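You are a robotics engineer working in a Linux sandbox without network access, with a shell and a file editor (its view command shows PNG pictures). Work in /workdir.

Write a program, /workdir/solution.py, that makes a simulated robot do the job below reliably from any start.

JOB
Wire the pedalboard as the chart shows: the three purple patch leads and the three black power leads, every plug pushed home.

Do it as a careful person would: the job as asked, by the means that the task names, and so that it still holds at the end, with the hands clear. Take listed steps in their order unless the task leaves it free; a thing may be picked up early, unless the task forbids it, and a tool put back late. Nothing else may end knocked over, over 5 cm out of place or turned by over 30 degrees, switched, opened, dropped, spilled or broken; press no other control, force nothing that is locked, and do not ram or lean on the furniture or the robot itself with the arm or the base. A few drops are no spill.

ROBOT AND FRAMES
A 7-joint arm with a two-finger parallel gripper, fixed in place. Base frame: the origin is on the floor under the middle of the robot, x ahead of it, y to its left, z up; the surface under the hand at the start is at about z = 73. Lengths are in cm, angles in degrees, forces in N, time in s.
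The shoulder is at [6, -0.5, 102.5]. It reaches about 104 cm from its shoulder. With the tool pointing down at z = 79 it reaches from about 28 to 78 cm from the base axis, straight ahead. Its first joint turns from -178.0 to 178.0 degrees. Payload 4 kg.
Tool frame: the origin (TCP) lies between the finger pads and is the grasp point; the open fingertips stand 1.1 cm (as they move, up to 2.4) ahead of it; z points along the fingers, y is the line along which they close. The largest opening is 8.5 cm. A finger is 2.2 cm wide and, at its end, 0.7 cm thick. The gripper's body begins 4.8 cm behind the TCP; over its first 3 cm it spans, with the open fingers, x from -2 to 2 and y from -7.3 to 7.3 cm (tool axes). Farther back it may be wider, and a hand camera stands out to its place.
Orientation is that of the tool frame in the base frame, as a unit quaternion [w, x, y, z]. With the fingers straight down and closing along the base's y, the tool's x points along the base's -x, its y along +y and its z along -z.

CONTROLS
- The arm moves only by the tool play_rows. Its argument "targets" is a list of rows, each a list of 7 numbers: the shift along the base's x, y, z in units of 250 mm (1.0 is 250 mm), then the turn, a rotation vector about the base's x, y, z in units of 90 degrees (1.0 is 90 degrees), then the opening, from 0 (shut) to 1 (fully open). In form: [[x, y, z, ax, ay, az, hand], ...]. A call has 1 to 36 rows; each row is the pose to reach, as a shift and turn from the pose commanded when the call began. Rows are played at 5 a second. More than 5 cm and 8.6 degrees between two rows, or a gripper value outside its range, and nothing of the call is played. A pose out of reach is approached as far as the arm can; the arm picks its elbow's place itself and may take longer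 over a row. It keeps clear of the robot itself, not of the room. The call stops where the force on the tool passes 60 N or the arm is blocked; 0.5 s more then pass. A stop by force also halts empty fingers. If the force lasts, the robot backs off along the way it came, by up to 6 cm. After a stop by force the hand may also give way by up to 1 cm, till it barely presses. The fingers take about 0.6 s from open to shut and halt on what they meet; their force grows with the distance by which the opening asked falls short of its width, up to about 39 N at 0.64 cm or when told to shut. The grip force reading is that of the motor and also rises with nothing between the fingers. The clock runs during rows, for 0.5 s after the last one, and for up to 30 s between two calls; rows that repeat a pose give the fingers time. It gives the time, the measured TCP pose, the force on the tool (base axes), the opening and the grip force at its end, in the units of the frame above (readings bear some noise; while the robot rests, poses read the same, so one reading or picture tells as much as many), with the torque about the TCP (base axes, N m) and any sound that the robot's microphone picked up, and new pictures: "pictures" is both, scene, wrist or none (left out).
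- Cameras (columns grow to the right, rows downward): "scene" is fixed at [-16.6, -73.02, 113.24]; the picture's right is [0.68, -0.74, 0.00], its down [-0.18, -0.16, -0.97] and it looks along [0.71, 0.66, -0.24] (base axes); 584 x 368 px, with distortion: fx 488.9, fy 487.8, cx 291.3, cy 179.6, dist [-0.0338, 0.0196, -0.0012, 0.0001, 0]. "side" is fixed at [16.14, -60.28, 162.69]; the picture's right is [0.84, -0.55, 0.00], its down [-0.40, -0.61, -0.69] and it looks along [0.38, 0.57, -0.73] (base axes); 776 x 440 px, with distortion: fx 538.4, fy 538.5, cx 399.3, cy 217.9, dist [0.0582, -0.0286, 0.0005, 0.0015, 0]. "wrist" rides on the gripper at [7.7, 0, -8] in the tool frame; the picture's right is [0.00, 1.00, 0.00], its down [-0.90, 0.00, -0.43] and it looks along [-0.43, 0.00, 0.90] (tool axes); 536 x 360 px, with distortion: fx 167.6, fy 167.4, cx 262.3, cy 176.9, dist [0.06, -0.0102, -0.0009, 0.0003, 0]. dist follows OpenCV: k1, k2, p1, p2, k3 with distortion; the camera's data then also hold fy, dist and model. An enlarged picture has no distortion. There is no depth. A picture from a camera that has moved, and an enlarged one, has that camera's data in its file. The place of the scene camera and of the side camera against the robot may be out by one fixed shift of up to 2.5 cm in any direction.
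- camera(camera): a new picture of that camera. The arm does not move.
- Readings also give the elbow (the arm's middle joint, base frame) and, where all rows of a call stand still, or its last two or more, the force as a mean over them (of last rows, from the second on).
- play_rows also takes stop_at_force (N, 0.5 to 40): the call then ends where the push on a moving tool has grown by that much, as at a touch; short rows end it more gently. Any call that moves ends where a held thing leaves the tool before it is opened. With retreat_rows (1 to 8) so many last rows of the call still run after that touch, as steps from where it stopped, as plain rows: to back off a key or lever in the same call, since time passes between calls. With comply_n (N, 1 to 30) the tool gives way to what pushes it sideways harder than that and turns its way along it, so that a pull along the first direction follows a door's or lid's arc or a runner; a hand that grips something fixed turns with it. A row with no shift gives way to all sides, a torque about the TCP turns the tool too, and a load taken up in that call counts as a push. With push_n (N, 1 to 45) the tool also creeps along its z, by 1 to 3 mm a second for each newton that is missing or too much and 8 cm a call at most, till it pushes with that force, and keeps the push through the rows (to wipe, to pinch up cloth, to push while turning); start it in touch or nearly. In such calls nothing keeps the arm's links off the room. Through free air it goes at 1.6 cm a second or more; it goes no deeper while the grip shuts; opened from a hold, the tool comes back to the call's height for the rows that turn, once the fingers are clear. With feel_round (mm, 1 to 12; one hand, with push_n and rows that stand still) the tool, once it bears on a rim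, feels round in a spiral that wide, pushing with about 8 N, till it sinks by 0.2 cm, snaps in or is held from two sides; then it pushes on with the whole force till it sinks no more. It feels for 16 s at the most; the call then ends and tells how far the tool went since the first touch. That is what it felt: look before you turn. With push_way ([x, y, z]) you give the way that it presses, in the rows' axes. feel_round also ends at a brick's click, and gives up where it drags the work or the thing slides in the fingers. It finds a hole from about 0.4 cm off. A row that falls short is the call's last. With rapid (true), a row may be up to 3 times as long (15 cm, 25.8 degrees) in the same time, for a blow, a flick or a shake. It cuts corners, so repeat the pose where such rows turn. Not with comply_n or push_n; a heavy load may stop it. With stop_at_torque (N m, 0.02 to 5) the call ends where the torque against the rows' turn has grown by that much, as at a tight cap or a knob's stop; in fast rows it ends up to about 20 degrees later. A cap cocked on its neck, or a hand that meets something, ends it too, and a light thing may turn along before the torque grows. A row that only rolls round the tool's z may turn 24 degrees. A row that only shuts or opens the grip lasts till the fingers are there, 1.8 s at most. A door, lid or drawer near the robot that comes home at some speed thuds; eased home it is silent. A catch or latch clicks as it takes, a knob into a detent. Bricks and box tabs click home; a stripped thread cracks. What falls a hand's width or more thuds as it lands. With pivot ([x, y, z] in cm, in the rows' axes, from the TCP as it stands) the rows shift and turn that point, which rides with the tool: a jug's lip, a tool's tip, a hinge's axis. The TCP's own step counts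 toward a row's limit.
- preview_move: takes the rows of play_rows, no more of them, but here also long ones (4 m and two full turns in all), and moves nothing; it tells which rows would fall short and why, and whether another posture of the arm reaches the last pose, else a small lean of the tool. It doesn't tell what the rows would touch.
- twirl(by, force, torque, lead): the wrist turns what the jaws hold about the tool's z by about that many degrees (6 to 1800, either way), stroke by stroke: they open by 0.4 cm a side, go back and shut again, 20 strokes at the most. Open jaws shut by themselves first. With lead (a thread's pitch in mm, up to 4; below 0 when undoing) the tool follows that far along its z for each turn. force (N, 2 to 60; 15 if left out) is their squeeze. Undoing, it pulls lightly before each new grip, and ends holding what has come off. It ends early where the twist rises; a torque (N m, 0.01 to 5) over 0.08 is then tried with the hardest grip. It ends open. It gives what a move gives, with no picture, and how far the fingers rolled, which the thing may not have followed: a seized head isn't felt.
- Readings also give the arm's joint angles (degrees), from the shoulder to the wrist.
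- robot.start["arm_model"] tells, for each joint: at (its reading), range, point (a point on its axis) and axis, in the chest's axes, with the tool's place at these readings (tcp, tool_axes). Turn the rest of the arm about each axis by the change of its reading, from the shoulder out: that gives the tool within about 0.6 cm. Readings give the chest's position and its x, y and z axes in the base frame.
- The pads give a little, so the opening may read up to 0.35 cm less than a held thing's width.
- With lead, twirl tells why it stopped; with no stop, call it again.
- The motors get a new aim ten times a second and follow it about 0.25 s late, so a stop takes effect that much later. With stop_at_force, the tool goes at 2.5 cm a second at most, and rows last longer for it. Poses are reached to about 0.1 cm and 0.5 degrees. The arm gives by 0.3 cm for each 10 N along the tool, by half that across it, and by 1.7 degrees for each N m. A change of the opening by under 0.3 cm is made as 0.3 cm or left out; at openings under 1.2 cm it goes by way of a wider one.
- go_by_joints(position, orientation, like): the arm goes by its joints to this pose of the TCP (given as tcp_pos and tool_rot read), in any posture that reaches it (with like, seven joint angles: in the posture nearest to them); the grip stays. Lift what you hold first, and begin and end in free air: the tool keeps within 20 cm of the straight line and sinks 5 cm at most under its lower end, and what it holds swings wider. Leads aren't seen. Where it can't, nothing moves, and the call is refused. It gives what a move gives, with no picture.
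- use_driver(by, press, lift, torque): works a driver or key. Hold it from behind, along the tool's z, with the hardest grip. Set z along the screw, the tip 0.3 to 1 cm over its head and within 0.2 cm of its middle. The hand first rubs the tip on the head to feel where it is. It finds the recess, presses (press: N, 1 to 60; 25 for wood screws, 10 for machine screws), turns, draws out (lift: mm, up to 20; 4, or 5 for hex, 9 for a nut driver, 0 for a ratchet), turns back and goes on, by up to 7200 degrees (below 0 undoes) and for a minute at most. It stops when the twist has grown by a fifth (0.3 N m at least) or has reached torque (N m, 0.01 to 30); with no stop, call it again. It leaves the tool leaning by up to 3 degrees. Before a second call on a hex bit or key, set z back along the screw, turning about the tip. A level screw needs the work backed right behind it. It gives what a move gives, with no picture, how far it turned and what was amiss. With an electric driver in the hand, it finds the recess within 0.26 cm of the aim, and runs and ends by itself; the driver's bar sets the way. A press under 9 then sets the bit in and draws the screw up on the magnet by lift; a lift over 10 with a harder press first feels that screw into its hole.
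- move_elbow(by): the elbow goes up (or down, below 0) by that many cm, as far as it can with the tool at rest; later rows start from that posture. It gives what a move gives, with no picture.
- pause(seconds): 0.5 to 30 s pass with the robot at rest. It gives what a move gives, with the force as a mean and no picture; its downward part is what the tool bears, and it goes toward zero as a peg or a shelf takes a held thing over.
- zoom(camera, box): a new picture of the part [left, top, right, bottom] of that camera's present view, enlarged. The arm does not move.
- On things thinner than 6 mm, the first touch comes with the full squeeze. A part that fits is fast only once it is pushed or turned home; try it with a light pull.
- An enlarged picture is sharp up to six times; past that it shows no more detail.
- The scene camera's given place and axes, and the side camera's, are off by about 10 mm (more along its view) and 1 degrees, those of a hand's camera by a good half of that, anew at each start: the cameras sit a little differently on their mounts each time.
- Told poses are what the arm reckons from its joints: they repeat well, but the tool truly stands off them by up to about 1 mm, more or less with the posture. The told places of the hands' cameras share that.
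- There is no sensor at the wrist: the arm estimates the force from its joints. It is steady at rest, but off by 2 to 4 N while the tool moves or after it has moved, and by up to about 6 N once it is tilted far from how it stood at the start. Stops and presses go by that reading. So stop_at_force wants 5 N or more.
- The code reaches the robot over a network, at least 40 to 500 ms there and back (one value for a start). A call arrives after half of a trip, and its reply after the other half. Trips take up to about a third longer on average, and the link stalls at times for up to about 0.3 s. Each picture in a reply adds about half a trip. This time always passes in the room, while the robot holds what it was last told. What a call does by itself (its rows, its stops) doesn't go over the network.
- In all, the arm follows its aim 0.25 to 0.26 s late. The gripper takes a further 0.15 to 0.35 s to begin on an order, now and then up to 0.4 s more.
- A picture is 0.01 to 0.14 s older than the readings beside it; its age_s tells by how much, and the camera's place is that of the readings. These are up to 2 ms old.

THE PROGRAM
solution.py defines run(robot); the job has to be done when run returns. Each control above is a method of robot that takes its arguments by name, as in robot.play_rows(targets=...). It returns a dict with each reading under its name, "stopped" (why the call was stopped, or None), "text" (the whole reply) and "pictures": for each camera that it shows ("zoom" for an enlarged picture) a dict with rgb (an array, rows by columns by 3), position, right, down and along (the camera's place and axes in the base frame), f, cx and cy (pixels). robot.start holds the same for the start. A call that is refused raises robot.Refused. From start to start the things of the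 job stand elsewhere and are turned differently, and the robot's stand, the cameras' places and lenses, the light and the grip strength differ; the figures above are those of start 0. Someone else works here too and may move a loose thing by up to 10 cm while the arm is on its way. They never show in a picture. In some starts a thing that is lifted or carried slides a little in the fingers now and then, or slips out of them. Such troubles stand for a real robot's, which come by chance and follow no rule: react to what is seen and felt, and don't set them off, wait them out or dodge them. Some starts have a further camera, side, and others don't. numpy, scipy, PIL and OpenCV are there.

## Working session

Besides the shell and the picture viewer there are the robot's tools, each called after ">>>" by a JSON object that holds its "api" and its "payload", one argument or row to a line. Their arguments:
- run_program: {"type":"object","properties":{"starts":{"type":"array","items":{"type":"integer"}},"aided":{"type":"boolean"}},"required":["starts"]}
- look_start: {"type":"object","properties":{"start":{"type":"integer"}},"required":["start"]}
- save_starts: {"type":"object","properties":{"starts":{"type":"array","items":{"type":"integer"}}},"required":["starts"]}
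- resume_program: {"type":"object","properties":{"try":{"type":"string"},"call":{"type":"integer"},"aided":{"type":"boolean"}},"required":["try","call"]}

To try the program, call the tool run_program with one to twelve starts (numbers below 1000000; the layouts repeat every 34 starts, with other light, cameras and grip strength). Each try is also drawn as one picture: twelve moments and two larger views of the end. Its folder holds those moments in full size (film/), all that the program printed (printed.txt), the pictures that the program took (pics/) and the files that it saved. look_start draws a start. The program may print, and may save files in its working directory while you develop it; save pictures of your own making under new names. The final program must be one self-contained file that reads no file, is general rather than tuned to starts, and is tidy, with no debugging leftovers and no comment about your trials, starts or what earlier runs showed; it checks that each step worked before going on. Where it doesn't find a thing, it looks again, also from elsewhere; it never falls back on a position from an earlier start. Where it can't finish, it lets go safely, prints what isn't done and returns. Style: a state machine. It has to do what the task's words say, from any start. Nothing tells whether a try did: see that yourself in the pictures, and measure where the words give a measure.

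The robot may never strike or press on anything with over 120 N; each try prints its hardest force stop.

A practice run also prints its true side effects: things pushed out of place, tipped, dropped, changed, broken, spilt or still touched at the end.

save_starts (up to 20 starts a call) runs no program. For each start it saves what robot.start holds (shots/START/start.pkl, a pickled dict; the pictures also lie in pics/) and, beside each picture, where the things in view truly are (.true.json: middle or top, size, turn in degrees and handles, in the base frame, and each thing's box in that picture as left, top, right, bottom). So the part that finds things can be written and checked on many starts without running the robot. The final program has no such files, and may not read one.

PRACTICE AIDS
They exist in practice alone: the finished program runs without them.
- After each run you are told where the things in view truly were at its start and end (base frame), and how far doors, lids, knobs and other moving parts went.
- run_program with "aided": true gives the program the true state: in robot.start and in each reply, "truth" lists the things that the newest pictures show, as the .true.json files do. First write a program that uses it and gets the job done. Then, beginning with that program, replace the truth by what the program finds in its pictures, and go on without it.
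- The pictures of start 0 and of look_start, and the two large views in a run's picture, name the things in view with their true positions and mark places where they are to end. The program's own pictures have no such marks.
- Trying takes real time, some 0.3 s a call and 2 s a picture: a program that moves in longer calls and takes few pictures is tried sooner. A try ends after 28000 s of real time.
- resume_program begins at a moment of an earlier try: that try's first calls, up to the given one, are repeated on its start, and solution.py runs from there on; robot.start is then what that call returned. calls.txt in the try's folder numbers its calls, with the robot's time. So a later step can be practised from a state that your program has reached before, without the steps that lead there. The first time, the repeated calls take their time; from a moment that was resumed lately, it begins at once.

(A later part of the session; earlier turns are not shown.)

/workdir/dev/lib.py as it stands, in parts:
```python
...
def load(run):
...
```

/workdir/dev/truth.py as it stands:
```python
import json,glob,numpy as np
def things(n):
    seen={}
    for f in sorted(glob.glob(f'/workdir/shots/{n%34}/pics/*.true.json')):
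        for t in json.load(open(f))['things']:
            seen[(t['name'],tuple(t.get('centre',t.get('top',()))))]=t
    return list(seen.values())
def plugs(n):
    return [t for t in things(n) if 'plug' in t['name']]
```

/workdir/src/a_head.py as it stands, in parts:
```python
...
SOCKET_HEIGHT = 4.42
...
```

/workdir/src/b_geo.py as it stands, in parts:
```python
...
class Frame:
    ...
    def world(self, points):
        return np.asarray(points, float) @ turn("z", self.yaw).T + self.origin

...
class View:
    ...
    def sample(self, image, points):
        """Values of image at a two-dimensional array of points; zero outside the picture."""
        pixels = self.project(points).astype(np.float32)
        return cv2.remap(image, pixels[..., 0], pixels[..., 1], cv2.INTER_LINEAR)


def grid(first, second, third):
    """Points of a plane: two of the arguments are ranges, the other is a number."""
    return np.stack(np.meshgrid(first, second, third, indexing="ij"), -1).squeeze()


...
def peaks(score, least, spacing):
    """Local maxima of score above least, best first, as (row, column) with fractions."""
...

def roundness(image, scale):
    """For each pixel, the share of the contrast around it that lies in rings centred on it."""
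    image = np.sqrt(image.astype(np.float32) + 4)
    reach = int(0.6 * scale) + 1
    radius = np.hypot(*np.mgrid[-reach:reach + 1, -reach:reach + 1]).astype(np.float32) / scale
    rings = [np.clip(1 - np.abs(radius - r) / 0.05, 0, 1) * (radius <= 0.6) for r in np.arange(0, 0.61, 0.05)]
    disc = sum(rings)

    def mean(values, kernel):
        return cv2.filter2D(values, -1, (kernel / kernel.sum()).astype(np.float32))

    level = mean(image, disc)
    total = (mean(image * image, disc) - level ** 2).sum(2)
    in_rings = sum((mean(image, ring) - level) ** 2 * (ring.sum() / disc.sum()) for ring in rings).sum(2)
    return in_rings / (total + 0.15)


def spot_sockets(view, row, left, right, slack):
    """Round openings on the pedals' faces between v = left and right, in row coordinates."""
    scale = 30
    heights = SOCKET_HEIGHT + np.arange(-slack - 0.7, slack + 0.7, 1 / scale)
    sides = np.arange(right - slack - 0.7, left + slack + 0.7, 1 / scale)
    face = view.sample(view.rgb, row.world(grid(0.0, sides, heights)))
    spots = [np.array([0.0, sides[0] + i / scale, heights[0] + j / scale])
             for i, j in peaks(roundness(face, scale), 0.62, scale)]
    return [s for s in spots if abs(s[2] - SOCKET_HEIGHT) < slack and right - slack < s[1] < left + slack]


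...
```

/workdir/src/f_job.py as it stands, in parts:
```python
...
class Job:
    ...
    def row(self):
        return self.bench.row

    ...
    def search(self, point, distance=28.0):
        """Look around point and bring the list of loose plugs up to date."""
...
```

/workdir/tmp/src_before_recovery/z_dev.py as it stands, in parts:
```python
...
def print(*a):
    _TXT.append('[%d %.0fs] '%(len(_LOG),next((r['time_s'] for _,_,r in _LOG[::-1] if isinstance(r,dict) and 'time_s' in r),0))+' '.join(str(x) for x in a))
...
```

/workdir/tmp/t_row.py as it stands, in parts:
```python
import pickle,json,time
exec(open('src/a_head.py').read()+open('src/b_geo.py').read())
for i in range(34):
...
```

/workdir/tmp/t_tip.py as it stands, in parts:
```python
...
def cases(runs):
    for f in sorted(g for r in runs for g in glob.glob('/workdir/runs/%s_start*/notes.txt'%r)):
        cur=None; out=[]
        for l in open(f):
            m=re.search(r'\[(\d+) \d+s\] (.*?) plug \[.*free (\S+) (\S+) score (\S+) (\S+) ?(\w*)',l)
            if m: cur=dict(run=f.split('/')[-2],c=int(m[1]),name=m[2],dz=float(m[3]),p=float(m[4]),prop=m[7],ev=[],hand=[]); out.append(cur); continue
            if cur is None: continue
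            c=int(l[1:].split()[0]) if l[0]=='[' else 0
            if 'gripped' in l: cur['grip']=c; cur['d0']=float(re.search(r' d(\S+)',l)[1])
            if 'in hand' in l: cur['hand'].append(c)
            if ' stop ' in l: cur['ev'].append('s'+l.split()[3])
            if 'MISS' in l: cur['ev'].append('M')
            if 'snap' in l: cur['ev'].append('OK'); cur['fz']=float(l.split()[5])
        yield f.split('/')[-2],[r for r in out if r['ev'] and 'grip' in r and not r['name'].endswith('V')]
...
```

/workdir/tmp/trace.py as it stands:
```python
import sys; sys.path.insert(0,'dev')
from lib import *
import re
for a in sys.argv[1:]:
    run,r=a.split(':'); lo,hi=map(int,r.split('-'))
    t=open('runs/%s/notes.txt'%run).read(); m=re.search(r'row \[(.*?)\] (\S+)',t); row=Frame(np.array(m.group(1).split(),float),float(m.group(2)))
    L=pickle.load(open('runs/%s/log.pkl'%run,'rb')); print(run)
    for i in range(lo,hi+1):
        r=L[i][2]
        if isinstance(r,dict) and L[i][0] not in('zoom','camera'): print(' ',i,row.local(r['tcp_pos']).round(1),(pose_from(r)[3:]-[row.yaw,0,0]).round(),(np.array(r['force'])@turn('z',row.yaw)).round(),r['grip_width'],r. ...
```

>>> {"api": "run_program", "payload": {
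  "starts": [34,35,36,37,38,39,40,41,42,43,44,45]
}}

```text
start 34: the program ran to its end; ended at 1307 s after 723 calls; force stops 0; side effects: pedal patch0 b is still touched; picture: runs/022_start34/film.png
truly, at the start (base frame, cm): purple patch lead middle [74.1, 40.4, 73.3]; purple jack plug middle [70.8, 29.9, 73.6], turned 151.0 degrees; purple jack plug middle [67.1, 31.9, 73.6], turned 151.0 degrees; purple patch lead middle [44.2, 37.0, 74.5]; purple jack plug middle [55.1, 38.9, 74.8], turned -91.0 degrees; purple jack plug middle [55.0, 34.7, 74.8], turned -91.0 degrees; purple patch lead middle [33.8, 22.8, 74.5]; purple jack plug middle [35.7, 12.0, 74.8], turned 179.0 degrees; purple jack plug middle [31.5, 12.0, 74.8], turned 179.0 degrees; black power lead middle [33.0, -15.3, 74.5]; black power plug middle [31.1, -4.1, 74.8], turned -1.0 degrees; black power plug middle [35.3, -4.2, 74.8], turned -1.0 degrees; black power lead middle [68.6, -38.9, 73.3]; black power plug middle [71.4, -27.8, 73.6], turned -25.0 degrees; black power plug middle [75.2, -29.6, 73.6], turned -25.0 degrees; black power lead middle [43.5, -29.0, 74.5]
truly, at the end (base frame, cm): purple patch lead middle [38.7, 45.1, 101.3]; purple jack plug middle [39.9, 45.5, 83.5], turned 107.0 degrees; purple jack plug middle [45.1, 45.7, 114.3], turned -93.0 degrees; purple patch lead middle [36.1, -8.9, 76.5]; purple jack plug middle [46.5, -7.4, 78.5], turned -91.0 degrees; purple jack plug middle [46.5, -11.8, 78.5], turned -91.0 degrees; purple patch lead middle [37.2, 6.8, 76.4]; purple jack plug middle [47.0, 14.4, 78.5], turned -91.0 degrees; purple jack plug middle [46.7, -1.2, 78.5], turned -92.0 degrees; black power lead middle [35.6, 3.1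, 77.2]; black power plug middle [46.2, 9.7, 78.5], turned -91.0 degrees; black power plug middle [45.9, -4.3, 78.5], turned -92.0 degrees; black power lead middle [36.1, 10.9, 77.3]; black power plug middle [46.4, 17.5, 78.5], turned -91.0 degrees; black power plug middle [46.1, 3.5, 78.5], turned 89.0 degrees; black power lead middle [36.5, -3.4, 76.7]
tion.py", line 662, in play
    reply = self.robot.play_rows(targets=rows, **options)
  File "solution.py", line 1588, in call
    if rep.get('time_s',0)>_LIMIT: raise RuntimeError('dev time limit')
                                   ^^^^^^^^^^^^^^^^^^^^^^^^^^^^^^^^^^^^
RuntimeError: dev time limit

start 35: the program ran to its end; ended at 907 s after 481 calls; force stops 0; side effects: none; picture: runs/022_start35/film.png
truly, at the start (base frame, cm): purple patch lead middle [18.2, 78.9, 73.3]; purple jack plug middle [29.0, 76.8, 73.6], turned -112.0 degrees; purple jack plug middle [27.4, 72.9, 73.6], turned -112.0 degrees; purple patch lead middle [11.7, 57.7, 74.5]; purple jack plug middle [18.0, 66.7, 74.8], turned -46.0 degrees; purple jack plug middle [21.0, 63.7, 74.8], turned -46.0 degrees; purple patch lead middle [14.5, 40.3, 74.5]; purple jack plug middle [23.6, 34.0, 74.8], turned -136.0 degrees; purple jack plug middle [20.5, 31.1, 74.8], turned -136.0 degrees; black power lead middle [41.0, 12.9, 74.5]; black power plug middle [31.7, 19.5, 74.8], turned 44.0 degrees; black power plug middle [34.8, 22.4, 74.8], turned 44.0 degrees; black power lead middle [77.2, 30.0, 73.3]; black power plug middle [66.5, 33.9, 73.6], turned 59.0 degrees; black power plug middle [68.7, 37.5, 73.6], turned 59.0 degrees; black power lead middle [58.1, 10.7, 74.5]
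truly, at the end (base frame, cm): purple patch lead middle [16.4, 42.7, 76.5]; purple jack plug middle [22.1, 51.7, 78.5], turned -46.0 degrees; purple jack plug middle [25.5, 48.2, 78.5], turned -46.0 degrees; purple patch lead middle [38.7, 19.2, 76.8]; purple jack plug middle [44.9, 28.0, 78.5], turned -46.0 degrees; purple jack plug middle [48.0, 24.8, 78.5], turned -46.0 degrees; purple patch lead middle [28.3, 31.4, 76.4]; purple jack plug middle [29.8, 43.7, 78.5], turned -46.0 degrees; purple jack plug middle [40.6, 32.5, 78.5], turned -46.0 degrees; black power lead middle [29.8, 27.6, 76.3]; black power plug middle [32.6, 39.9, 78.5], turned -46.0 degrees; black power plug middle [42.3, 29.8, 78.5], turned -47.0 degrees; black power lead middle [24.3, 33.8, 77.1]; black power plug middle [27.2, 45.5, 78.5], turned -49.0 degrees; black power plug middle [36.8, 35.4, 78.4], turned 132.0 degrees; black power lead middle [35.3, 23.3, 76.6]
[482 907s] All six leads are plugged in.

start 36: the program ran to its end; ended at 737 s after 388 calls; force stops 0; side effects: none; picture: runs/022_start36/film.png
truly, at the start (base frame, cm): purple patch lead middle [66.4, 33.3, 73.3]; purple jack plug middle [72.3, 24.1, 73.6], turned -159.0 degrees; purple jack plug middle [68.4, 22.5, 73.6], turned -159.0 degrees; purple patch lead middle [44.2, 21.2, 74.5]; purple jack plug middle [55.0, 23.4, 74.8], turned -90.0 degrees; purple jack plug middle [55.0, 19.2, 74.8], turned -90.0 degrees; purple patch lead middle [34.2, 6.7, 74.5]; purple jack plug middle [36.3, -4.1, 74.8], turned 180.0 degrees; purple jack plug middle [32.1, -4.1, 74.8], turned -180.0 degrees; black power lead middle [34.3, -31.4, 74.5]; black power plug middle [32.1, -20.2, 74.8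], turned 0.0 degrees; black power plug middle [36.3, -20.2, 74.8], turned 0.0 degrees; black power lead middle [77.7, -42.1, 73.3]; black power plug middle [71.0, -32.9, 73.6], turned 25.0 degrees; black power plug middle [74.8, -31.1, 73.6], turned 25.0 degrees; black power lead middle [45.1, -44.8, 74.5]
truly, at the end (base frame, cm): purple patch lead middle [37.1, 7.0, 76.5]; purple jack plug middle [47.5, 9.8, 78.5], turned -90.0 degrees; purple jack plug middle [47.5, 4.8, 78.5], turned -90.0 degrees; purple patch lead middle [37.0, -25.2, 76.7]; purple jack plug middle [47.5, -23.1, 78.5], turned -90.0 degrees; purple jack plug middle [47.5, -27.6, 78.5], turned -90.0 degrees; purple patch lead middle [37.9, -9.2, 76.4]; purple jack plug middle [47.5, -1.4, 78.5], turned -90.0 degrees; purple jack plug middle [47.5, -16.9, 78.5], turned -90.0 degrees; black power lead middle [36.3, -12.8, 76.4]; black power plug middle [46.9, -6.1, 78.5], turned -90.0 degrees; black power plug middle [46.9, -20.0, 78.5], turned -90.0 degrees; black power lead middle [36.6, -5.4, 77.0]; black power plug middle [46.9, 1.7, 78.5], turned 95.0 degrees; black power plug middle [46.9, -12.2, 78.5], turned 90.0 degrees; black power lead middle [37.3, -19.8, 76.6]
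[389 737s] All six leads are plugged in.

start 37: the program ran to its end; ended at 673 s after 392 calls; force stops 0; side effects: none; picture: runs/022_start37/film.png
truly, at the start (base frame, cm): purple patch lead middle [71.6, 45.2, 73.3]; purple jack plug middle [78.4, 36.5, 73.6], turned -153.0 degrees; purple jack plug middle [74.6, 34.6, 73.6], turned -153.0 degrees; purple patch lead middle [43.4, 46.7, 74.5]; purple jack plug middle [54.3, 48.8, 74.8], turned -90.0 degrees; purple jack plug middle [54.2, 44.6, 74.8], turned -90.0 degrees; purple patch lead middle [33.3, 32.3, 74.5]; purple jack plug middle [35.4, 21.5, 74.8], turned 180.0 degrees; purple jack plug middle [31.2, 21.5, 74.8], turned 180.0 degrees; black power lead middle [33.1, -5.8, 74.5]; black power plug middle [31.1, 5.4, 74.8], turned 0.0 degrees; black power plug middle [35.3, 5.4, 74.8], turned 0.0 degrees; black power lead middle [71.9, -31.0, 73.3]; black power plug middle [69.1, -19.9, 73.6], turned 3.0 degrees; black power plug middle [73.3, -19.6, 73.6], turned 3.0 degrees; black power lead middle [43.9, -19.3, 74.5]
truly, at the end (base frame, cm): purple patch lead middle [36.3, 33.0, 76.5]; purple jack plug middle [46.7, 35.2, 78.5], turned -91.0 degrees; purple jack plug middle [46.7, 30.3, 78.5], turned -90.0 degrees; purple patch lead middle [35.9, 0.4, 76.7]; purple jack plug middle [46.5, 2.3, 78.5], turned -90.0 degrees; purple jack plug middle [46.4, -2.1, 78.5], turned -90.0 degrees; purple patch lead middle [37.0, 16.3, 76.4]; purple jack plug middle [46.6, 24.1, 78.5], turned -90.0 degrees; purple jack plug middle [46.6, 8.5, 78.5], turned -91.0 degrees; black power lead middle [35.4, 12.7, 76.2]; black power plug middle [45.9, 19.4, 78.5], turned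 -90.0 degrees; black power plug middle [45.8, 5.5, 78.5], turned -92.0 degrees; black power lead middle [35.4, 20.4, 76.5]; black power plug middle [46.0, 27.2, 78.5], turned -90.0 degrees; black power plug middle [45.9, 13.2, 78.5], turned -90.0 degrees; black power lead middle [36.3, 5.6, 76.5]
[393 673s] All six leads are plugged in.

start 38: the program ran to its end; ended at 698 s after 412 calls; force stops 0; side effects: none; picture: runs/022_start38/film.png
truly, at the start (base frame, cm): purple patch lead middle [34.1, 80.5, 73.3]; purple jack plug middle [42.0, 72.8, 73.6], turned -145.0 degrees; purple jack plug middle [38.6, 70.4, 73.6], turned -145.0 degrees; purple patch lead middle [17.6, 56.5, 74.5]; purple jack plug middle [23.8, 65.6, 74.8], turned -45.0 degrees; purple jack plug middle [26.7, 62.7, 74.8], turned -45.0 degrees; purple patch lead middle [20.8, 39.2, 74.5]; purple jack plug middle [30.0, 33.0, 74.8], turned -135.0 degrees; purple jack plug middle [27.0, 30.1, 74.8], turned -135.0 degrees; black power lead middle [47.9, 12.3, 74.5]; black power plug middle [38.4, 18.7, 74.8], turned 45.0 degrees; black power plug middle [41.4, 21.6, 74.8], turned 45.0 degrees; black power lead middle [83.2, 21.4, 73.3]; black power plug middle [76.8, 30.9, 73.6], turned 23.0 degrees; black power plug middle [80.6, 32.6, 73.6], turned 23.0 degrees; black power lead middle [65.0, 10.5, 74.5]
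truly, at the end (base frame, cm): purple patch lead middle [22.6, 41.6, 76.5]; purple jack plug middle [28.1, 50.7, 78.5], turned -45.0 degrees; purple jack plug middle [31.6, 47.3, 78.5], turned -45.0 degrees; purple patch lead middle [45.5, 18.5, 76.8]; purple jack plug middle [51.4, 27.5, 78.5], turned -45.0 degrees; purple jack plug middle [54.5, 24.4, 78.5], turned -45.0 degrees; purple patch lead middle [34.7, 30.6, 76.4]; purple jack plug middle [36.0, 42.9, 78.5], turned -45.0 degrees; purple jack plug middle [47.0, 31.9, 78.5], turned -45.0 degrees; black power lead middle [36.2, 26.9, 76.3]; black power plug middle [38.9, 39.1, 78.5], turned -45.0 degrees; black power plug middle [48.8, 29.2, 78.5], turned -46.0 degrees; black power lead middle [31.7, 31.6, 77.0]; black power plug middle [33.3, 44.6, 78.5], turned 135.0 degrees; black power plug middle [43.2, 34.7, 78.5], turned 137.0 degrees; black power lead middle [41.9, 22.6, 76.6]
[413 698s] All six leads are plugged in.

start 39: the program ran to its end; ended at 674 s after 401 calls; force stops 0; side effects: none; picture: runs/022_start39/film.png
truly, at the start (base frame, cm): purple patch lead middle [75.0, 27.3, 73.3]; purple jack plug middle [75.4, 16.2, 73.6], turned 171.0 degrees; purple jack plug middle [71.3, 16.9, 73.6], turned 171.0 degrees; purple patch lead middle [43.5, 20.6, 74.5]; purple jack plug middle [54.4, 22.7, 74.8], turned -90.0 degrees; purple jack plug middle [54.3, 18.5, 74.8], turned -90.0 degrees; purple patch lead middle [33.4, 6.2, 74.5]; purple jack plug middle [35.5, -4.6, 74.8], turned 180.0 degrees; purple jack plug middle [31.3, -4.6, 74.8], turned 180.0 degrees; black power lead middle [33.3, -32.0, 74.5]; black power plug middle [31.2, -20.7, 74.8],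 turned 0.0 degrees; black power plug middle [35.4, -20.8, 74.8], turned 0.0 degrees; black power lead middle [69.6, -49.9, 73.3]; black power plug middle [68.4, -38.6, 73.6], turned -5.0 degrees; black power plug middle [72.6, -38.9, 73.6], turned -5.0 degrees; black power lead middle [44.1, -45.4, 74.5]
truly, at the end (base frame, cm): purple patch lead middle [36.4, 5.9, 76.5]; purple jack plug middle [46.8, 9.1, 78.5], turned -90.0 degrees; purple jack plug middle [46.8, 4.2, 78.5], turned -90.0 degrees; purple patch lead middle [36.1, -25.7, 76.7]; purple jack plug middle [46.6, -23.8, 78.5], turned -90.0 degrees; purple jack plug middle [46.6, -28.2, 78.5], turned -90.0 degrees; purple patch lead middle [37.2, -9.8, 76.4]; purple jack plug middle [46.8, -2.0, 78.5], turned -90.0 degrees; purple jack plug middle [46.7, -17.6, 78.5], turned -91.0 degrees; black power lead middle [35.5, -13.4, 76.3]; black power plug middle [46.1, -6.7, 78.5], turned -90.0 degrees; black power plug middle [46.0, -20.7, 78.5], turned -92.0 degrees; black power lead middle [36.0, -5.4, 77.1]; black power plug middle [46.1, -12.9, 78.5], turned -90.0 degrees; black power plug middle [46.1, 1.1, 78.5], turned -81.0 degrees; black power lead middle [36.5, -20.5, 76.5]
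[402 674s] All six leads are plugged in.

start 40: the program ran to its end; ended at 859 s after 422 calls; force stops 0; side effects: none; picture: runs/022_start40/film.png
truly, at the start (base frame, cm): purple patch lead middle [65.6, 27.8, 73.3]; purple jack plug middle [68.5, 17.2, 73.6], turned -176.0 degrees; purple jack plug middle [64.3, 16.9, 73.6], turned -176.0 degrees; purple patch lead middle [43.5, 19.6, 74.5]; purple jack plug middle [54.3, 21.8, 74.8], turned -90.0 degrees; purple jack plug middle [54.4, 17.5, 74.8], turned -90.0 degrees; purple patch lead middle [33.6, 5.1, 74.5]; purple jack plug middle [35.8, -5.7, 74.8], turned -180.0 degrees; purple jack plug middle [31.6, -5.8, 74.8], turned -180.0 degrees; black power lead middle [33.8, -33.1, 74.5]; black power plug middle [31.6, -21.9, 74.8], turned 0.0 degrees; black power plug middle [35.8, -21.9, 74.8], turned 0.0 degrees; black power lead middle [66.8, -51.2, 73.3]; black power plug middle [69.1, -40.0, 73.6], turned -22.0 degrees; black power plug middle [73.0, -41.6, 73.6], turned -22.0 degrees; black power lead middle [44.7, -46.4, 74.5]
truly, at the end (base frame, cm): purple patch lead middle [36.6, 5.3, 76.4]; purple jack plug middle [47.0, 8.1, 78.5], turned -90.0 degrees; purple jack plug middle [47.0, 3.2, 78.5], turned -90.0 degrees; purple patch lead middle [36.6, -26.8, 76.7]; purple jack plug middle [47.2, -24.8, 78.5], turned -90.0 degrees; purple jack plug middle [47.1, -29.2, 78.5], turned -90.0 degrees; purple patch lead middle [37.5, -10.8, 76.4]; purple jack plug middle [47.1, -3.0, 78.5], turned -90.0 degrees; purple jack plug middle [47.1, -18.6, 78.5], turned -90.0 degrees; black power lead middle [35.9, -14.5, 76.4]; black power plug middle [46.4, -7.7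, 78.5], turned -89.0 degrees; black power plug middle [46.4, -21.7, 78.5], turned -90.0 degrees; black power lead middle [36.3, -6.9, 77.2]; black power plug middle [46.3, 0.1, 78.5], turned 91.0 degrees; black power plug middle [46.4, -13.9, 78.5], turned 90.0 degrees; black power lead middle [36.9, -21.6, 76.6]
[423 859s] All six leads are plugged in.

start 41: the program ran to its end; ended at 652 s after 396 calls; force stops 0; side effects: none; picture: runs/022_start41/film.png
truly, at the start (base frame, cm): purple patch lead middle [73.6, 42.9, 73.3]; purple jack plug middle [74.9, 31.9, 73.6], turned 176.0 degrees; purple jack plug middle [70.7, 32.3, 73.6], turned 176.0 degrees; purple patch lead middle [44.1, 33.8, 74.5]; purple jack plug middle [55.0, 35.9, 74.8], turned -90.0 degrees; purple jack plug middle [54.9, 31.7, 74.8], turned -90.0 degrees; purple patch lead middle [34.0, 19.4, 74.5]; purple jack plug middle [36.1, 8.6, 74.8], turned 180.0 degrees; purple jack plug middle [31.9, 8.6, 74.8], turned 180.0 degrees; black power lead middle [33.9, -18.8, 74.5]; black power plug middle [31.8, -7.5, 74.8], turned 0.0 degrees; black power plug middle [36.0, -7.6, 74.8], turned 0.0 degrees; black power lead middle [69.8, -36.7, 73.3]; black power plug middle [67.1, -25.6, 73.6], turned 3.0 degrees; black power plug middle [71.3, -25.4, 73.6], turned 3.0 degrees; black power lead middle [44.6, -32.2, 74.5]
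truly, at the end (base frame, cm): purple patch lead middle [37.1, 19.8, 76.5]; purple jack plug middle [47.5, 22.3, 78.5], turned -90.0 degrees; purple jack plug middle [47.5, 17.4, 78.5], turned -90.0 degrees; purple patch lead middle [36.7, -12.5, 76.8]; purple jack plug middle [47.2, -10.6, 78.5], turned -90.0 degrees; purple jack plug middle [47.2, -15.0, 78.5], turned -90.0 degrees; purple patch lead middle [37.8, 3.4, 76.4]; purple jack plug middle [47.4, 11.2, 78.5], turned -90.0 degrees; purple jack plug middle [47.3, -4.4, 78.5], turned -91.0 degrees; black power lead middle [36.2, -0.3, 76.2]; black power plug middle [46.7, 6.5, 78.5], turned -90.0 degrees; black power plug middle [46.6, -7.5, 78.5], turned -91.0 degrees; black power lead middle [36.1, 7.4, 76.5]; black power plug middle [46.7, 14.3, 78.5], turned -90.0 degrees; black power plug middle [46.7, 0.3, 78.5], turned -90.0 degrees; black power lead middle [37.1, -7.2, 76.6]
[397 652s] All six leads are plugged in.

start 42: the program ran to its end; ended at 1103 s after 573 calls; force stops 0; side effects: none; picture: runs/022_start42/film.png
truly, at the start (base frame, cm): purple patch lead middle [33.9, 73.5, 73.3]; purple jack plug middle [41.1, 65.2, 73.6], turned -150.0 degrees; purple jack plug middle [37.4, 63.1, 73.6], turned -150.0 degrees; purple patch lead middle [18.4, 51.0, 74.5]; purple jack plug middle [24.5, 60.2, 74.8], turned -45.0 degrees; purple jack plug middle [27.5, 57.2, 74.8], turned -45.0 degrees; purple patch lead middle [21.6, 33.7, 74.5]; purple jack plug middle [30.7, 27.6, 74.8], turned -135.0 degrees; purple jack plug middle [27.8, 24.6, 74.8], turned -135.0 degrees; black power lead middle [48.7, 6.9, 74.5]; black power plug middle [39.2, 13.3, 74.8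], turned 45.0 degrees; black power plug middle [42.2, 16.2, 74.8], turned 45.0 degrees; black power lead middle [84.4, 15.0, 73.3]; black power plug middle [76.1, 22.9, 73.6], turned 35.0 degrees; black power plug middle [79.6, 25.3, 73.6], turned 35.0 degrees; black power lead middle [65.8, 5.1, 74.5]
truly, at the end (base frame, cm): purple patch lead middle [23.4, 36.1, 76.4]; purple jack plug middle [28.9, 45.4, 78.5], turned -45.0 degrees; purple jack plug middle [32.4, 41.9, 78.5], turned -45.0 degrees; purple patch lead middle [46.4, 13.3, 76.5]; purple jack plug middle [52.2, 22.2, 78.5], turned -45.0 degrees; purple jack plug middle [55.4, 19.1, 78.5], turned -45.0 degrees; purple patch lead middle [35.5, 25.2, 76.4]; purple jack plug middle [36.7, 37.4, 78.5], turned -45.0 degrees; purple jack plug middle [47.8, 26.5, 78.5], turned -45.0 degrees; black power lead middle [36.9, 21.6, 76.3]; black power plug middle [39.6, 33.7, 78.5], turned -45.0 degrees; black power plug middle [49.5, 23.8, 78.5], turned -45.0 degrees; black power lead middle [32.1, 26.6, 76.8]; black power plug middle [34.1, 39.2, 78.5], turned -45.0 degrees; black power plug middle [44.0, 29.3, 78.5], turned 135.0 degrees; black power lead middle [42.6, 17.5, 76.5]
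[574 1102s] All six leads are plugged in.

start 43: the program ran to its end; ended at 736 s after 406 calls; force stops 0; side effects: none; picture: runs/022_start43/film.png
truly, at the start (base frame, cm): purple patch lead middle [20.0, 77.8, 73.3]; purple jack plug middle [30.2, 73.8, 73.6], turned -123.0 degrees; purple jack plug middle [28.0, 70.3, 73.6], turned -123.0 degrees; purple patch lead middle [9.4, 58.2, 74.5]; purple jack plug middle [15.4, 67.4, 74.8], turned -45.0 degrees; purple jack plug middle [18.4, 64.5, 74.8], turned -44.0 degrees; purple patch lead middle [12.7, 40.9, 74.5]; purple jack plug middle [21.9, 34.9, 74.8], turned -135.0 degrees; purple jack plug middle [18.9, 31.9, 74.8], turned -134.0 degrees; black power lead middle [39.9, 14.3, 74.5]; black power plug middle [30.4, 20.6, 74.8], turned 45.0 degrees; black power plug middle [33.4, 23.6, 74.8], turned 46.0 degrees; black power lead middle [76.2, 21.6, 73.3]; black power plug middle [70.0, 31.4, 73.6], turned 17.0 degrees; black power plug middle [74.0, 32.7, 73.6], turned 17.0 degrees; black power lead middle [57.1, 12.6, 74.5]
truly, at the end (base frame, cm): purple patch lead middle [14.6, 43.3, 76.5]; purple jack plug middle [19.9, 52.6, 78.5], turned -45.0 degrees; purple jack plug middle [23.4, 49.1, 78.5], turned -44.0 degrees; purple patch lead middle [37.5, 20.6, 76.7]; purple jack plug middle [43.3, 29.5, 78.5], turned -45.0 degrees; purple jack plug middle [46.5, 26.5, 78.5], turned -45.0 degrees; purple patch lead middle [26.6, 32.5, 76.4]; purple jack plug middle [27.8, 44.8, 78.5], turned -44.0 degrees; purple jack plug middle [38.9, 33.8, 78.5], turned -45.0 degrees; black power lead middle [28.2, 28.7, 76.3]; black power plug middle [30.7, 41.0, 78.5],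 turned -44.0 degrees; black power plug middle [40.7, 31.2, 78.5], turned -45.0 degrees; black power lead middle [23.4, 33.5, 76.9]; black power plug middle [25.1, 46.5, 78.5], turned 137.0 degrees; black power plug middle [35.1, 36.7, 78.5], turned 135.0 degrees; black power lead middle [33.8, 24.5, 76.6]
[407 735s] All six leads are plugged in.

start 44: the program ran to its end; ended at 728 s after 368 calls; force stops 0; side effects: none; picture: runs/022_start44/film.png
truly, at the start (base frame, cm): purple patch lead middle [64.9, 39.3, 73.3]; purple jack plug middle [67.5, 28.6, 73.6], turned -177.0 degrees; purple jack plug middle [63.3, 28.4, 73.6], turned -177.0 degrees; purple patch lead middle [42.6, 30.6, 74.5]; purple jack plug middle [53.4, 32.7, 74.8], turned -90.0 degrees; purple jack plug middle [53.4, 28.5, 74.8], turned -90.0 degrees; purple patch lead middle [32.5, 16.2, 74.5]; purple jack plug middle [34.6, 5.4, 74.8], turned 180.0 degrees; purple jack plug middle [30.4, 5.4, 74.8], turned 180.0 degrees; black power lead middle [32.4, -21.9, 74.5]; black power plug middle [30.3, -10.7, 74.8], turned 0.0 degrees; black power plug middle [34.5, -10.7, 74.8], turned 0.0 degrees; black power lead middle [68.4, -38.5, 73.3]; black power plug middle [65.7, -27.4, 73.6], turned 3.0 degrees; black power plug middle [69.9, -27.2, 73.6], turned 3.0 degrees; black power lead middle [43.2, -35.4, 74.5]
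truly, at the end (base frame, cm): purple patch lead middle [35.5, 16.4, 76.5]; purple jack plug middle [45.9, 19.2, 78.5], turned -90.0 degrees; purple jack plug middle [46.0, 14.3, 78.5], turned -90.0 degrees; purple patch lead middle [35.3, -15.7, 76.7]; purple jack plug middle [45.7, -13.7, 78.5], turned -90.0 degrees; purple jack plug middle [45.8, -18.1, 78.5], turned -90.0 degrees; purple patch lead middle [36.2, 0.3, 76.4]; purple jack plug middle [45.9, 8.1, 78.5], turned -90.0 degrees; purple jack plug middle [45.8, -7.5, 78.5], turned -91.0 degrees; black power lead middle [34.7, -3.5, 76.2]; black power plug middle [45.2, 3.3, 78.5], turned -90.0 degrees; black power plug middle [45.1, -10.6, 78.5], turned -91.0 degrees; black power lead middle [34.6, 4.2, 76.4]; black power plug middle [45.2, 11.2, 78.5], turned -91.0 degrees; black power plug middle [45.1, -2.8, 78.5], turned -91.0 degrees; black power lead middle [35.6, -10.3, 76.5]
[369 728s] All six leads are plugged in.

start 45: the program ran to its end; ended at 725 s after 369 calls; force stops 0; side effects: none; picture: runs/022_start45/film.png
truly, at the start (base frame, cm): purple patch lead middle [72.3, 40.0, 73.3]; purple jack plug middle [72.6, 29.0, 73.6], turned 170.0 degrees; purple jack plug middle [68.4, 29.7, 73.6], turned 170.0 degrees; purple patch lead middle [43.0, 33.3, 74.5]; purple jack plug middle [53.9, 35.3, 74.8], turned -91.0 degrees; purple jack plug middle [53.8, 31.1, 74.8], turned -90.0 degrees; purple patch lead middle [32.9, 18.9, 74.5]; purple jack plug middle [34.9, 8.1, 74.8], turned 179.0 degrees; purple jack plug middle [30.7, 8.2, 74.8], turned 180.0 degrees; black power lead middle [32.6, -19.2, 74.5]; black power plug middle [30.5, -8.0, 74.8],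 turned -1.0 degrees; black power plug middle [34.7, -8.0, 74.8], turned -1.0 degrees; black power lead middle [64.5, -33.4, 73.3]; black power plug middle [65.0, -22.0, 73.6], turned -13.0 degrees; black power plug middle [69.0, -23.0, 73.6], turned -13.0 degrees; black power lead middle [43.2, -32.7, 74.5]
truly, at the end (base frame, cm): purple patch lead middle [35.9, 18.7, 76.5]; purple jack plug middle [46.3, 21.8, 78.5], turned -91.0 degrees; purple jack plug middle [46.2, 16.9, 78.5], turned -91.0 degrees; purple patch lead middle [35.5, -12.7, 76.6]; purple jack plug middle [46.0, -11.1, 78.5], turned -91.0 degrees; purple jack plug middle [45.9, -15.5, 78.5], turned -91.0 degrees; purple patch lead middle [36.5, 3.0, 76.4]; purple jack plug middle [46.2, 10.7, 78.5], turned -90.0 degrees; purple jack plug middle [46.1, -4.9, 78.5], turned -91.0 degrees; black power lead middle [34.9, -0.7, 76.3]; black power plug middle [45.5, 6.0, 78.5], turned -90.0 degrees; black power plug middle [45.3, -8.0, 78.5], turned -91.0 degrees; black power lead middle [34.9, 6.5, 76.6]; black power plug middle [45.5, 13.8, 78.5], turned -89.0 degrees; black power plug middle [45.4, -0.2, 78.5], turned -91.0 degrees; black power lead middle [35.8, -7.7, 76.5]
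[370 725s] All six leads are plugged in.
```

```bash
cd /workdir && python3 tmp/odd.py 022 | cut -c1-2600
```

```text
== 022_start34 c115 in hand 0.41 d-0.18 y-0.06 (0.7 1.1) 1.09 | c115 NO SOCKET | c117 put down [-6. -0. 1.] 0 back 11 | c149 MISS POWER 9V | c158 press 0.85 19 6 | c159 MISS POWER 9V | c163 in hand -0.12 d0.16 y0.02 (0.7 1.0) 1.2 | c163 NO SOCKET | c165 put down [-6. -0. 1.] 0 back 11 | c178 POWER 9V plug [-5.8 1.7 0.6] -37 free 0.41 -13 score 0.69 0.94 PROPPED | c183 grasp False [ 0. -3. 0.] short 0.01 width 1.12 | c186 put down [-6. -1. 1.] -37 back 11 | c212 NO SOCKET | c239 NO SOCKET | c241 put down [ -6. -14. 1.] 0 back 11 | c254 PHASER 9V plug [ -4. -14.2 0.6] -58 free 0.64 -19 score 0.58 0.96 PROPPED | c259 grasp False [ 0. 13. 0.] short 0.03 width 1.2 | c262 put down [-11. -13. 1.] -74 back 11 | c274 PHASER 9V plug [-10.8 -13.1 0.6] -77 free 0.31 -14 score 0.71 0.93 PROPPED | c286 NO SOCKET | c313 NO SOCKET | c315 put down [-10. 11. 1.] 0 back 11 | c366 NO SOCKET | c368 put down [ -6. -24. 1.] 0 back 11 | c393 NO SOCKET | c395 put down [ -6. -24. 1.] 0 back 11 | c420 NO SOCKET | c448 in hand 0.04 d-0.14 y-0.02 (0.5 1.1) 1.27 | c448 NO SOCKET | c450 put down [ -7. -28. 1.] 0 back 11 | c462 PHASER OUT plug [ -6.7 -27.3 0.7] -18 free 1.12 -6 score 0.48 1.05 PROPPED | c467 grasp False [20. -6. 0.] short 0.07 width 1.27 | c470 put down [ -8. -23. 1.] 3 back 11 | c489 gripped -0.02 d-0.03 y-0.02 (0.5 1.2) 1.27 TILT -1.4 | c496 NO SOCKET | c542 grasp False [ 0. 0. -7.] short -0.07 width 1.17 | c545 put down [ 5. -36. 1.] 67 back 11 | c565 gripped 0.50 d-0.19 y0.08 (0.5 0.6) 1.12 | c573 in hand 0.68 d-0.29 y-0.04 (0.7 1.2) 1.09 | c573 NO SOCKET | c575 put down [-6. 14. 1.] 0 back 11 | c602 NO SOCKET | c628 NO SOCKET | c630 put down [-6. 15. 1.] 0 back 11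 | c654 NO SOCKET | c656 put down [-6. 15. 1.] 0 back 11 | c680 NO SOCKET | c699 grasp False [-180. 0. 0.] short -0.03 width 1.27 | c702 put down [ 9. 29. 1.] -73 back 11 | c724 Traceback (most recent call last): |   File "solution.py", line 1597, in run |     job=Job(r); job.run() |                 ~~~~~~~^^ |   File "solution.py", line 993, in run |     state = state() |   File "solution.py", line 1410, in lay_out |     if not self.carry(*map(arm.within_reach, stops)): |            ~~~~~~~~~~^^^^^^^^^^^^^^^^^^^^^^^^^^^^^^^ |   File "solution.py", line 1053, in carry |     arm.move(*leg, step=step, **guard) |     ~~~~~~~~^^^^^^^^^^^^^^^^^^^^^^^^^^ |   File "solution.py", line 681, in move |     done = self.play([*poses, poses[-1]], **options) |   File "solution.py", line 662, in play |     reply = self.robot.play_rows(targets=rows, **options) |   File "solution.py", line 1588, in call |     if rep.get('t
== 022_start35 c261 !! ['row 18 (row 18: joint 4 at its end ; short by 0.2 cm and 5.0 degrees | c268 grasp False [ 0. -10. 0.] short -0.02 width 1.12 | c271 put down [ 1. -32. 1.] 74 back 11 | c291 gripped 0.64 d0.19 y0.30 (0.8 0.6) 1.12 | c309 gripped 0.53 d0.30 y0.29 (0.8 0.6) 1.12 | c320 rake [-90. 8. 0.] [ -4. -35. 3.] | c338 grasp False [-180. 0. 0.] short -0.00 width 1.12 | c341 put down [ -9. -40. 1.] -150 back 11 | c361 gripped 0.42 d-0.52 y-0.07 (1.0 0.6) 1.12 | c369 in hand 0.56 d-0.26 y0.02 (1.0 1.1) 1.09 | c369 NO SOCKET | c414 grasp False [ 0. -10. 7.] short 0.07 width 1.31 | c417 put down [ 9. 30. 1.] -65 back 11 | c444 in hand 0.20 d-0.14 y0.02 (1.0 1.2) 1.28
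== 022_start36 c265 grasp False [ 0. -10. -7.] short -0.03 width 1.15 | c268 put down [ -1. -32. 1.] 55 back 11 | c288 gripped 0.33 d-0.10 y-0.01 (0.8 0.6) 1.11 | c296 in hand 0.41 d-0.09 y0.02 (1.0 1.2) 1.07 | c322 in hand 0.17 d0.14 y-0.02 (1.0 1.1) 1.11
== 022_start37 c155 POWER 12V plug [ 7.7 -33.6 0.6] -1 free 0.21 -4 score 0.61 0.68 | c323 grasp False [20. 10. 7.] short 0.05 width 1.35 | c326 put down [-0. 28. 1.] -41 back 11 | c381 stop 1.96 15
== 022_start38 c264 grasp False [-48. 32. 0.] short -0.00 width 1.12 | c267 put down [ 3. -41. 1.] 21 back 11 | c287 gripped 0.31 d-0.45 y-0.04 (0.8 0.9) 1.12 | c295 in hand 0.29 d-0.16 y0.10 (0.9 1.1) 1.12 | c321 in hand 0.18 d0.27 y0.00 (1.0 0.9) 1.12 | c338 !! ['row 12 (row 12: joint 4 at its end ; short by 0.5 cm and 6.0 degrees | c345 grasp False [ 0. -18. 7.] short -0.02 width 1.36 | c348 put down [ 8. 31. 1.] -70 back 11
== 022_start39 c264 POWER 18V plug [ 25.6 -29.8 -0.6] 84 free 0.71 -8 score 0.69 0.86 | c264 no grasp | c279 grasp False [ 0. 0. -7.] short -0.06 width 1.15 | c282 put down [ 9. -32. 1.] 70 back 6
== 022_start40 c264 !! ['row 8 (row 8: joint 4 at its end ; short by 0.1 cm and 3.0 degrees)' | c271 grasp False [ 48. -18. 0.] short 0.07 width 1.12 | c274 put down [ 0. -34. 1.] 56 back 11 | c293 gripped 0.44 d0.30 y0.30 (0.7 0.6) 1.09 | c301 in hand 0.59 d-0.31 y-0.04 (1.0 1.2) 1.12 | c301 NO SOCKET | c303 put down [-6. 14. 1.] 0 back 11
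== 022_start41 c66 MISS PHASER IN | c73 stop 1.99 15 | c162 POWER 12V plug [ 7.8 -33.5 0.6] -1 free 0.14 -1 score 0.63 0.65 | c328 grasp False [ 0. -10. 0.] short 0.02 width 1.33 | c331 put down [ 9. 31. 1.] -64 back 11
== 022_start42 c141 NO SOCKET | c143 put down [ -6. -14. 1.] 0 back 11 | c220 NO SOCKET | c222 put down [ -6. -24. 1.] 0 back 11 | c247 NO SOCKET | c249 put down [ -6. -23. 1.] 0 back 11 | c274 NO SOCKET | c305 stop 1.99 15 | c349 grasp False [-48. 32. 0.] short 0.00 width 1.12 | c352 put down [ 8. -34. 1.] 32 back 11 | c380 in hand 1.09 d0.11 y-0.24 (0.5 0.7) 1.12 | c382 put down [-6. 14. 1.] 0 back 11 | c395 POWER 18V plug [-8.1 14.1 0.6] -11 free 0.25 -8 score 0.76 0.93 PROPPED | c433 NO SOCKET | c435 put down [-7. 14. 1.] 0 back 11 | c459 NO SOCKET | c461 put down [-7. 14. 1.] 0 back 11 | c485 NO SOCKET | c504 grasp False [ 0. -10. 0.] short -0.04 width 1.27 | c507 put down [ 9. 29. 1.] -76 back 11
== 022_start43 c264 grasp False [ 0. 0. -7.] short -0.01 width 1.18 | c267 put down [ 9. -41. 1.] 47 back 11 | c339 grasp False [0. 0. 7.] short 0.05 width 1.33 | c342 put down [ 9. 29. 1.] -76 back 0
== 022_start44 c333 stop 2.01 15
== 022_start45 c247 stop 2.07 15 | c302 in hand 0.08 d0.24 y-0.02 (1.0 1.0) 1.09
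```

```bash
cd /workdir && grep -c "NO SOCKET" runs/01[4-8]_start*/notes.txt | grep -v ':0'; python3 tmp/show.py 4 380 022_start34:115,212,448,496 022_start42:141,220,433 022_start40:301 022_start40:286,293 022_start35:284,291
```

```text
runs/015_start9/notes.txt:9
runs/018_start21/notes.txt:2
```

View /workdir/tmp/show.png

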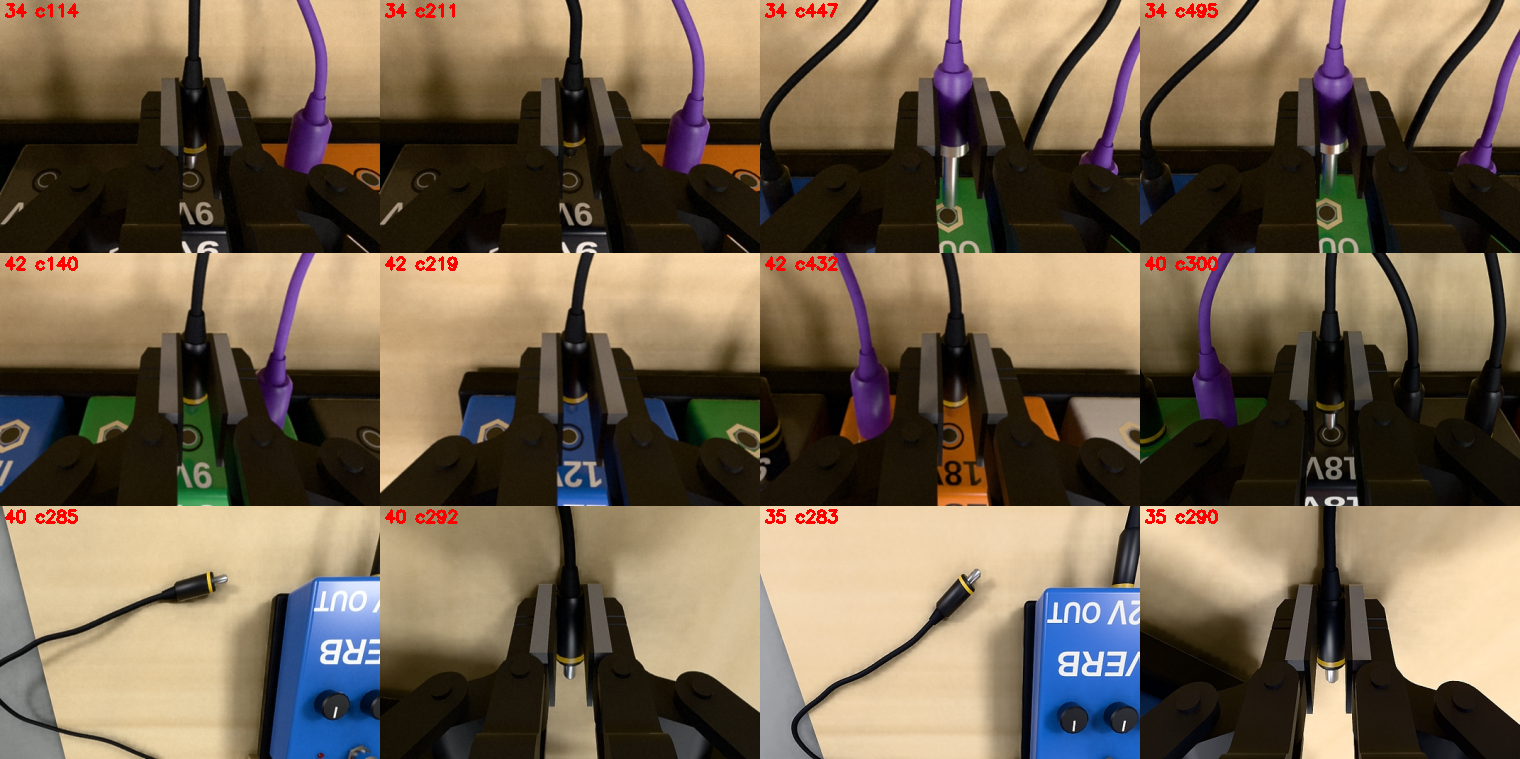

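```bash
cd /workdir && cat > tmp/t_sock.py <<'EOF'
import sys; sys.path.insert(0,'dev')
from lib import *
import re,glob,inspect
src=open('src/b_geo.py').read(); s=src[src.index('def roundness'):src.index('def spot_sockets')]
s=s.replace('def roundness(image, scale)','def rnd(image, scale, R)').replace('int(0.6 * scale)','int(R * scale)').replace('radius <= 0.6','radius <= R').replace('0.61','R+0.01'); exec(s)
D=[]
for f in sorted(glob.glob('runs/022_start*/notes.txt')):
    run=f.split('/')[1]; L,S,P,row=load(run); name=None
    for l in open(f):
        m=re.search(r'\] (.*?) plug \[',l)
        if m: name=m[1]
        if 'NO SOCKET' in l or ' socket [' in l:
            c=int(l[1:].split()[0]); p=[p for p in P if p['i']<=c][-1]; side=S['sides'][name]
            hs=SOCKET_HEIGHT+np.arange(-1.6,1.6,1/30); vs=side+np.arange(-1.6,1.6,1/30)
            face=p['view'].sample(p['view'].rgb,row.world(grid(0.0,vs,hs))); res=[]
            for R in (0.6,0.5,0.45,0.4):
                r=rnd(face,30,R); r[:20]=r[-20:]=0; r[:,:20]=r[:,-20:]=0; pk=peaks(r,0.1,12)
                (i,j)=pk[0]; res.append((r.max(),r[round(pk[1][0]),round(pk[1][1])] if len(pk)>1 else 0,i/30-1.6,j/30-1.6))
            D.append((run,c,name,'NO' in l,np.array(res),face))
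A=np.array([d[4] for d in D]); no=np.array([d[3] for d in D])
for k,R in enumerate((0.6,0.5,0.45,0.4)):
    print(R,'seen: best',np.percentile(A[~no,k,0],[0,10,50]),'second',np.percentile(A[:,k,1],[50,90,100]),'shift vs 0.6',np.abs(A[~no,k,2:]-A[~no,0,2:]).max(0),'| unseen best',np.percentile(A[no,k,0],[0,10,30,50,90]))
for d in D:
    if d[3] and (d[4][2,0]<0.66 or np.abs(d[4][2,2:]).max()>0.4): print(d[:3],d[4][2])
ims=[cv2.resize(np.rot90(d[5]),None,fx=1,fy=1)[:,:,::-1] for d in D if d[3]][:24]
cv2.imwrite('tmp/show.png',np.vstack([np.hstack(ims[:12]),np.hstack(ims[12:24])]))
EOF
python3 tmp/t_sock.py; for s in 40 35; do grep -A5 'put down' runs/022_start$s/notes.txt | head -6 | cut -c1-110; done; python3 tmp/trace.py 022_start40:287-293 | cut -c1-90
```

```text
0.6 seen: best [0.63 0.76 0.84] second [0.23 0.27 0.42] shift vs 0.6 [0. 0.] | unseen best [0.38 0.42 0.46 0.5  0.59]
0.5 seen: best [0.46 0.67 0.82] second [0.25 0.31 0.45] shift vs 0.6 [0.03 0.01] | unseen best [0.27 0.28 0.35 0.38 0.57]
0.45 seen: best [0.42 0.66 0.82] second [0.26 0.32 0.49] shift vs 0.6 [0.03 0.02] | unseen best [0.25 0.28 0.31 0.36 0.63]
0.4 seen: best [0.42 0.62 0.75] second [0.26 0.32 0.5 ] shift vs 0.6 [0.03 0.02] | unseen best [0.31 0.33 0.36 0.4  0.69]
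('022_start34', 115, 'POWER 9V') [ 0.38  0.24  0.08 -0.11]
('022_start34', 163, 'POWER 9V') [ 0.32  0.23  0.13 -0.05]
('022_start34', 212, 'POWER 9V') [ 0.31  0.23  0.1  -0.06]
('022_start34', 239, 'PHASER 9V') [ 0.28  0.23  0.06 -0.02]
('022_start34', 286, 'PHASER 9V') [ 0.29  0.21  0.1  -0.08]
('022_start34', 313, 'POWER 12V') [ 0.29  0.24  0.09 -0.03]
('022_start34', 366, 'REVERB 12V') [ 0.33  0.26  0.08 -0.03]
('022_start34', 393, 'REVERB 12V') [ 0.28  0.23  0.1  -0.03]
('022_start34', 420, 'REVERB 12V') [ 0.39  0.23  0.09 -0.02]
('022_start34', 573, 'POWER 18V') [ 0.49  0.29  0.27 -0.79]
('022_start34', 602, 'POWER 18V') [ 0.29  0.26  0.09 -0.02]
('022_start34', 628, 'BOOST 18V') [ 0.55  0.28  0.09 -0.  ]
('022_start34', 654, 'BOOST 18V') [0.31 0.27 0.04 0.01]
('022_start34', 680, 'BOOST 18V') [0.3  0.28 0.06 0.02]
('022_start35', 369, 'POWER 18V') [ 0.56  0.49 -0.04 -0.03]
('022_start40', 301, 'POWER 18V') [0.56 0.43 0.03 0.01]
('022_start42', 141, 'PHASER 9V') [ 0.25  0.25  0.02 -0.05]
('022_start42', 220, 'REVERB 12V') [ 0.35  0.23  0.04 -0.06]
('022_start42', 247, 'REVERB 12V') [ 0.36  0.23  0.02 -0.06]
('022_start42', 274, 'REVERB 12V') [ 0.53  0.22  0.03 -0.08]
('022_start42', 433, 'BOOST 18V') [ 0.56  0.34 -0.02 -0.03]
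('022_start42', 459, 'BOOST 18V') [ 0.64  0.33 -0.   -0.07]
('022_start42', 485, 'BOOST 18V') [ 0.61  0.32 -0.01 -0.04]
[274 554s]    put down [  0. -34.   1.] 56 back 11
[280 571s]    follow 1.00 [0. 0.] 0.09
[286 581s] POWER 18V plug [ -0.5 -32.8   0.6] 100 free 0.11 5 score 0.76 0.78 
[291 593s]    grasp True [0. 0. 0.] short 0.02 width 1.09
[293 594s]    gripped 0.44 d0.30 y0.30 (0.7 0.6) 1.09 
[301 621s]    in hand 0.59 d-0.31 y-0.04 (1.0 1.2) 1.12
[271 501s]    put down [  1. -32.   1.] 74 back 11
[278 518s]    follow 1.00 [-0.01 -0.01] 0.09
[284 528s] POWER 18V plug [ -0.  -32.    0.6] 128 free 0.19 6 score 0.79 0.85 
[289 540s]    grasp True [0. 0. 0.] short 0.01 width 1.12
[291 541s]    gripped 0.64 d0.19 y0.30 (0.8 0.6) 1.12 
[296 553s]    follow 1.00 [0. 0.] -0.05
022_start40
  288 [ -0.4 -32.9   3.9] [100.   0.  -0.] [-2. -1.  2.] 2.8  
  289 [ -0.3 -32.9   2.4] [100.   0.  -0.] [-1. -0.  4.] 2.8  
  290 [ -0.3 -32.9   2.5] [100.   0.  -0.] [-2. -1.  2.] 1.09  
  291 [ -0.3 -32.9   2.5] [100.   0.  -0.] [-2. -1.  3.] 1.09  
  293 [ -0.3 -32.8   9.4] [100.   0.  -0.] [-2. -2.  1.] 1.09  
```

```bash
cd /workdir && python3 - <<'EOF'
import pickle,glob,numpy as np
np.set_printoptions(precision=2,suppress=True,linewidth=200)
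F={}
for f in sorted(glob.glob('runs/01[4-8]_start*/state.pkl')+glob.glob('runs/022_start*/state.pkl')): F[int(f.split('start')[1].split('/')[0])]=pickle.load(open(f,'rb'))['fix']
A=np.array(list(F.values())); print(len(A),A.std(0),np.abs(A).max(0)); print({k:round(v[0],2) for k,v in F.items() if abs(v[0])>0.35}); print(F[34],F[42])
EOF
```

```text
47 [0.33 0.34 0.63 0.31 0.36 0.31] [1.   0.95 1.56 0.87 0.95 0.79]
{11: np.float64(0.56), 7: np.float64(-0.37), 9: np.float64(-0.44), 18: np.float64(-0.61), 22: np.float64(-0.4), 23: np.float64(-0.49), 25: np.float64(-0.48), 31: np.float64(-0.47), 2: np.float64(0.36), 34: np.float64(-1.0), 39: np.float64(0.5), 41: np.float64(0.37), 42: np.float64(-0.84)}
[-1.   -0.14 -0.46  0.36 -0.4   0.18] [-0.84 -0.6   0.52  0.01 -0.17 -0.57]
```

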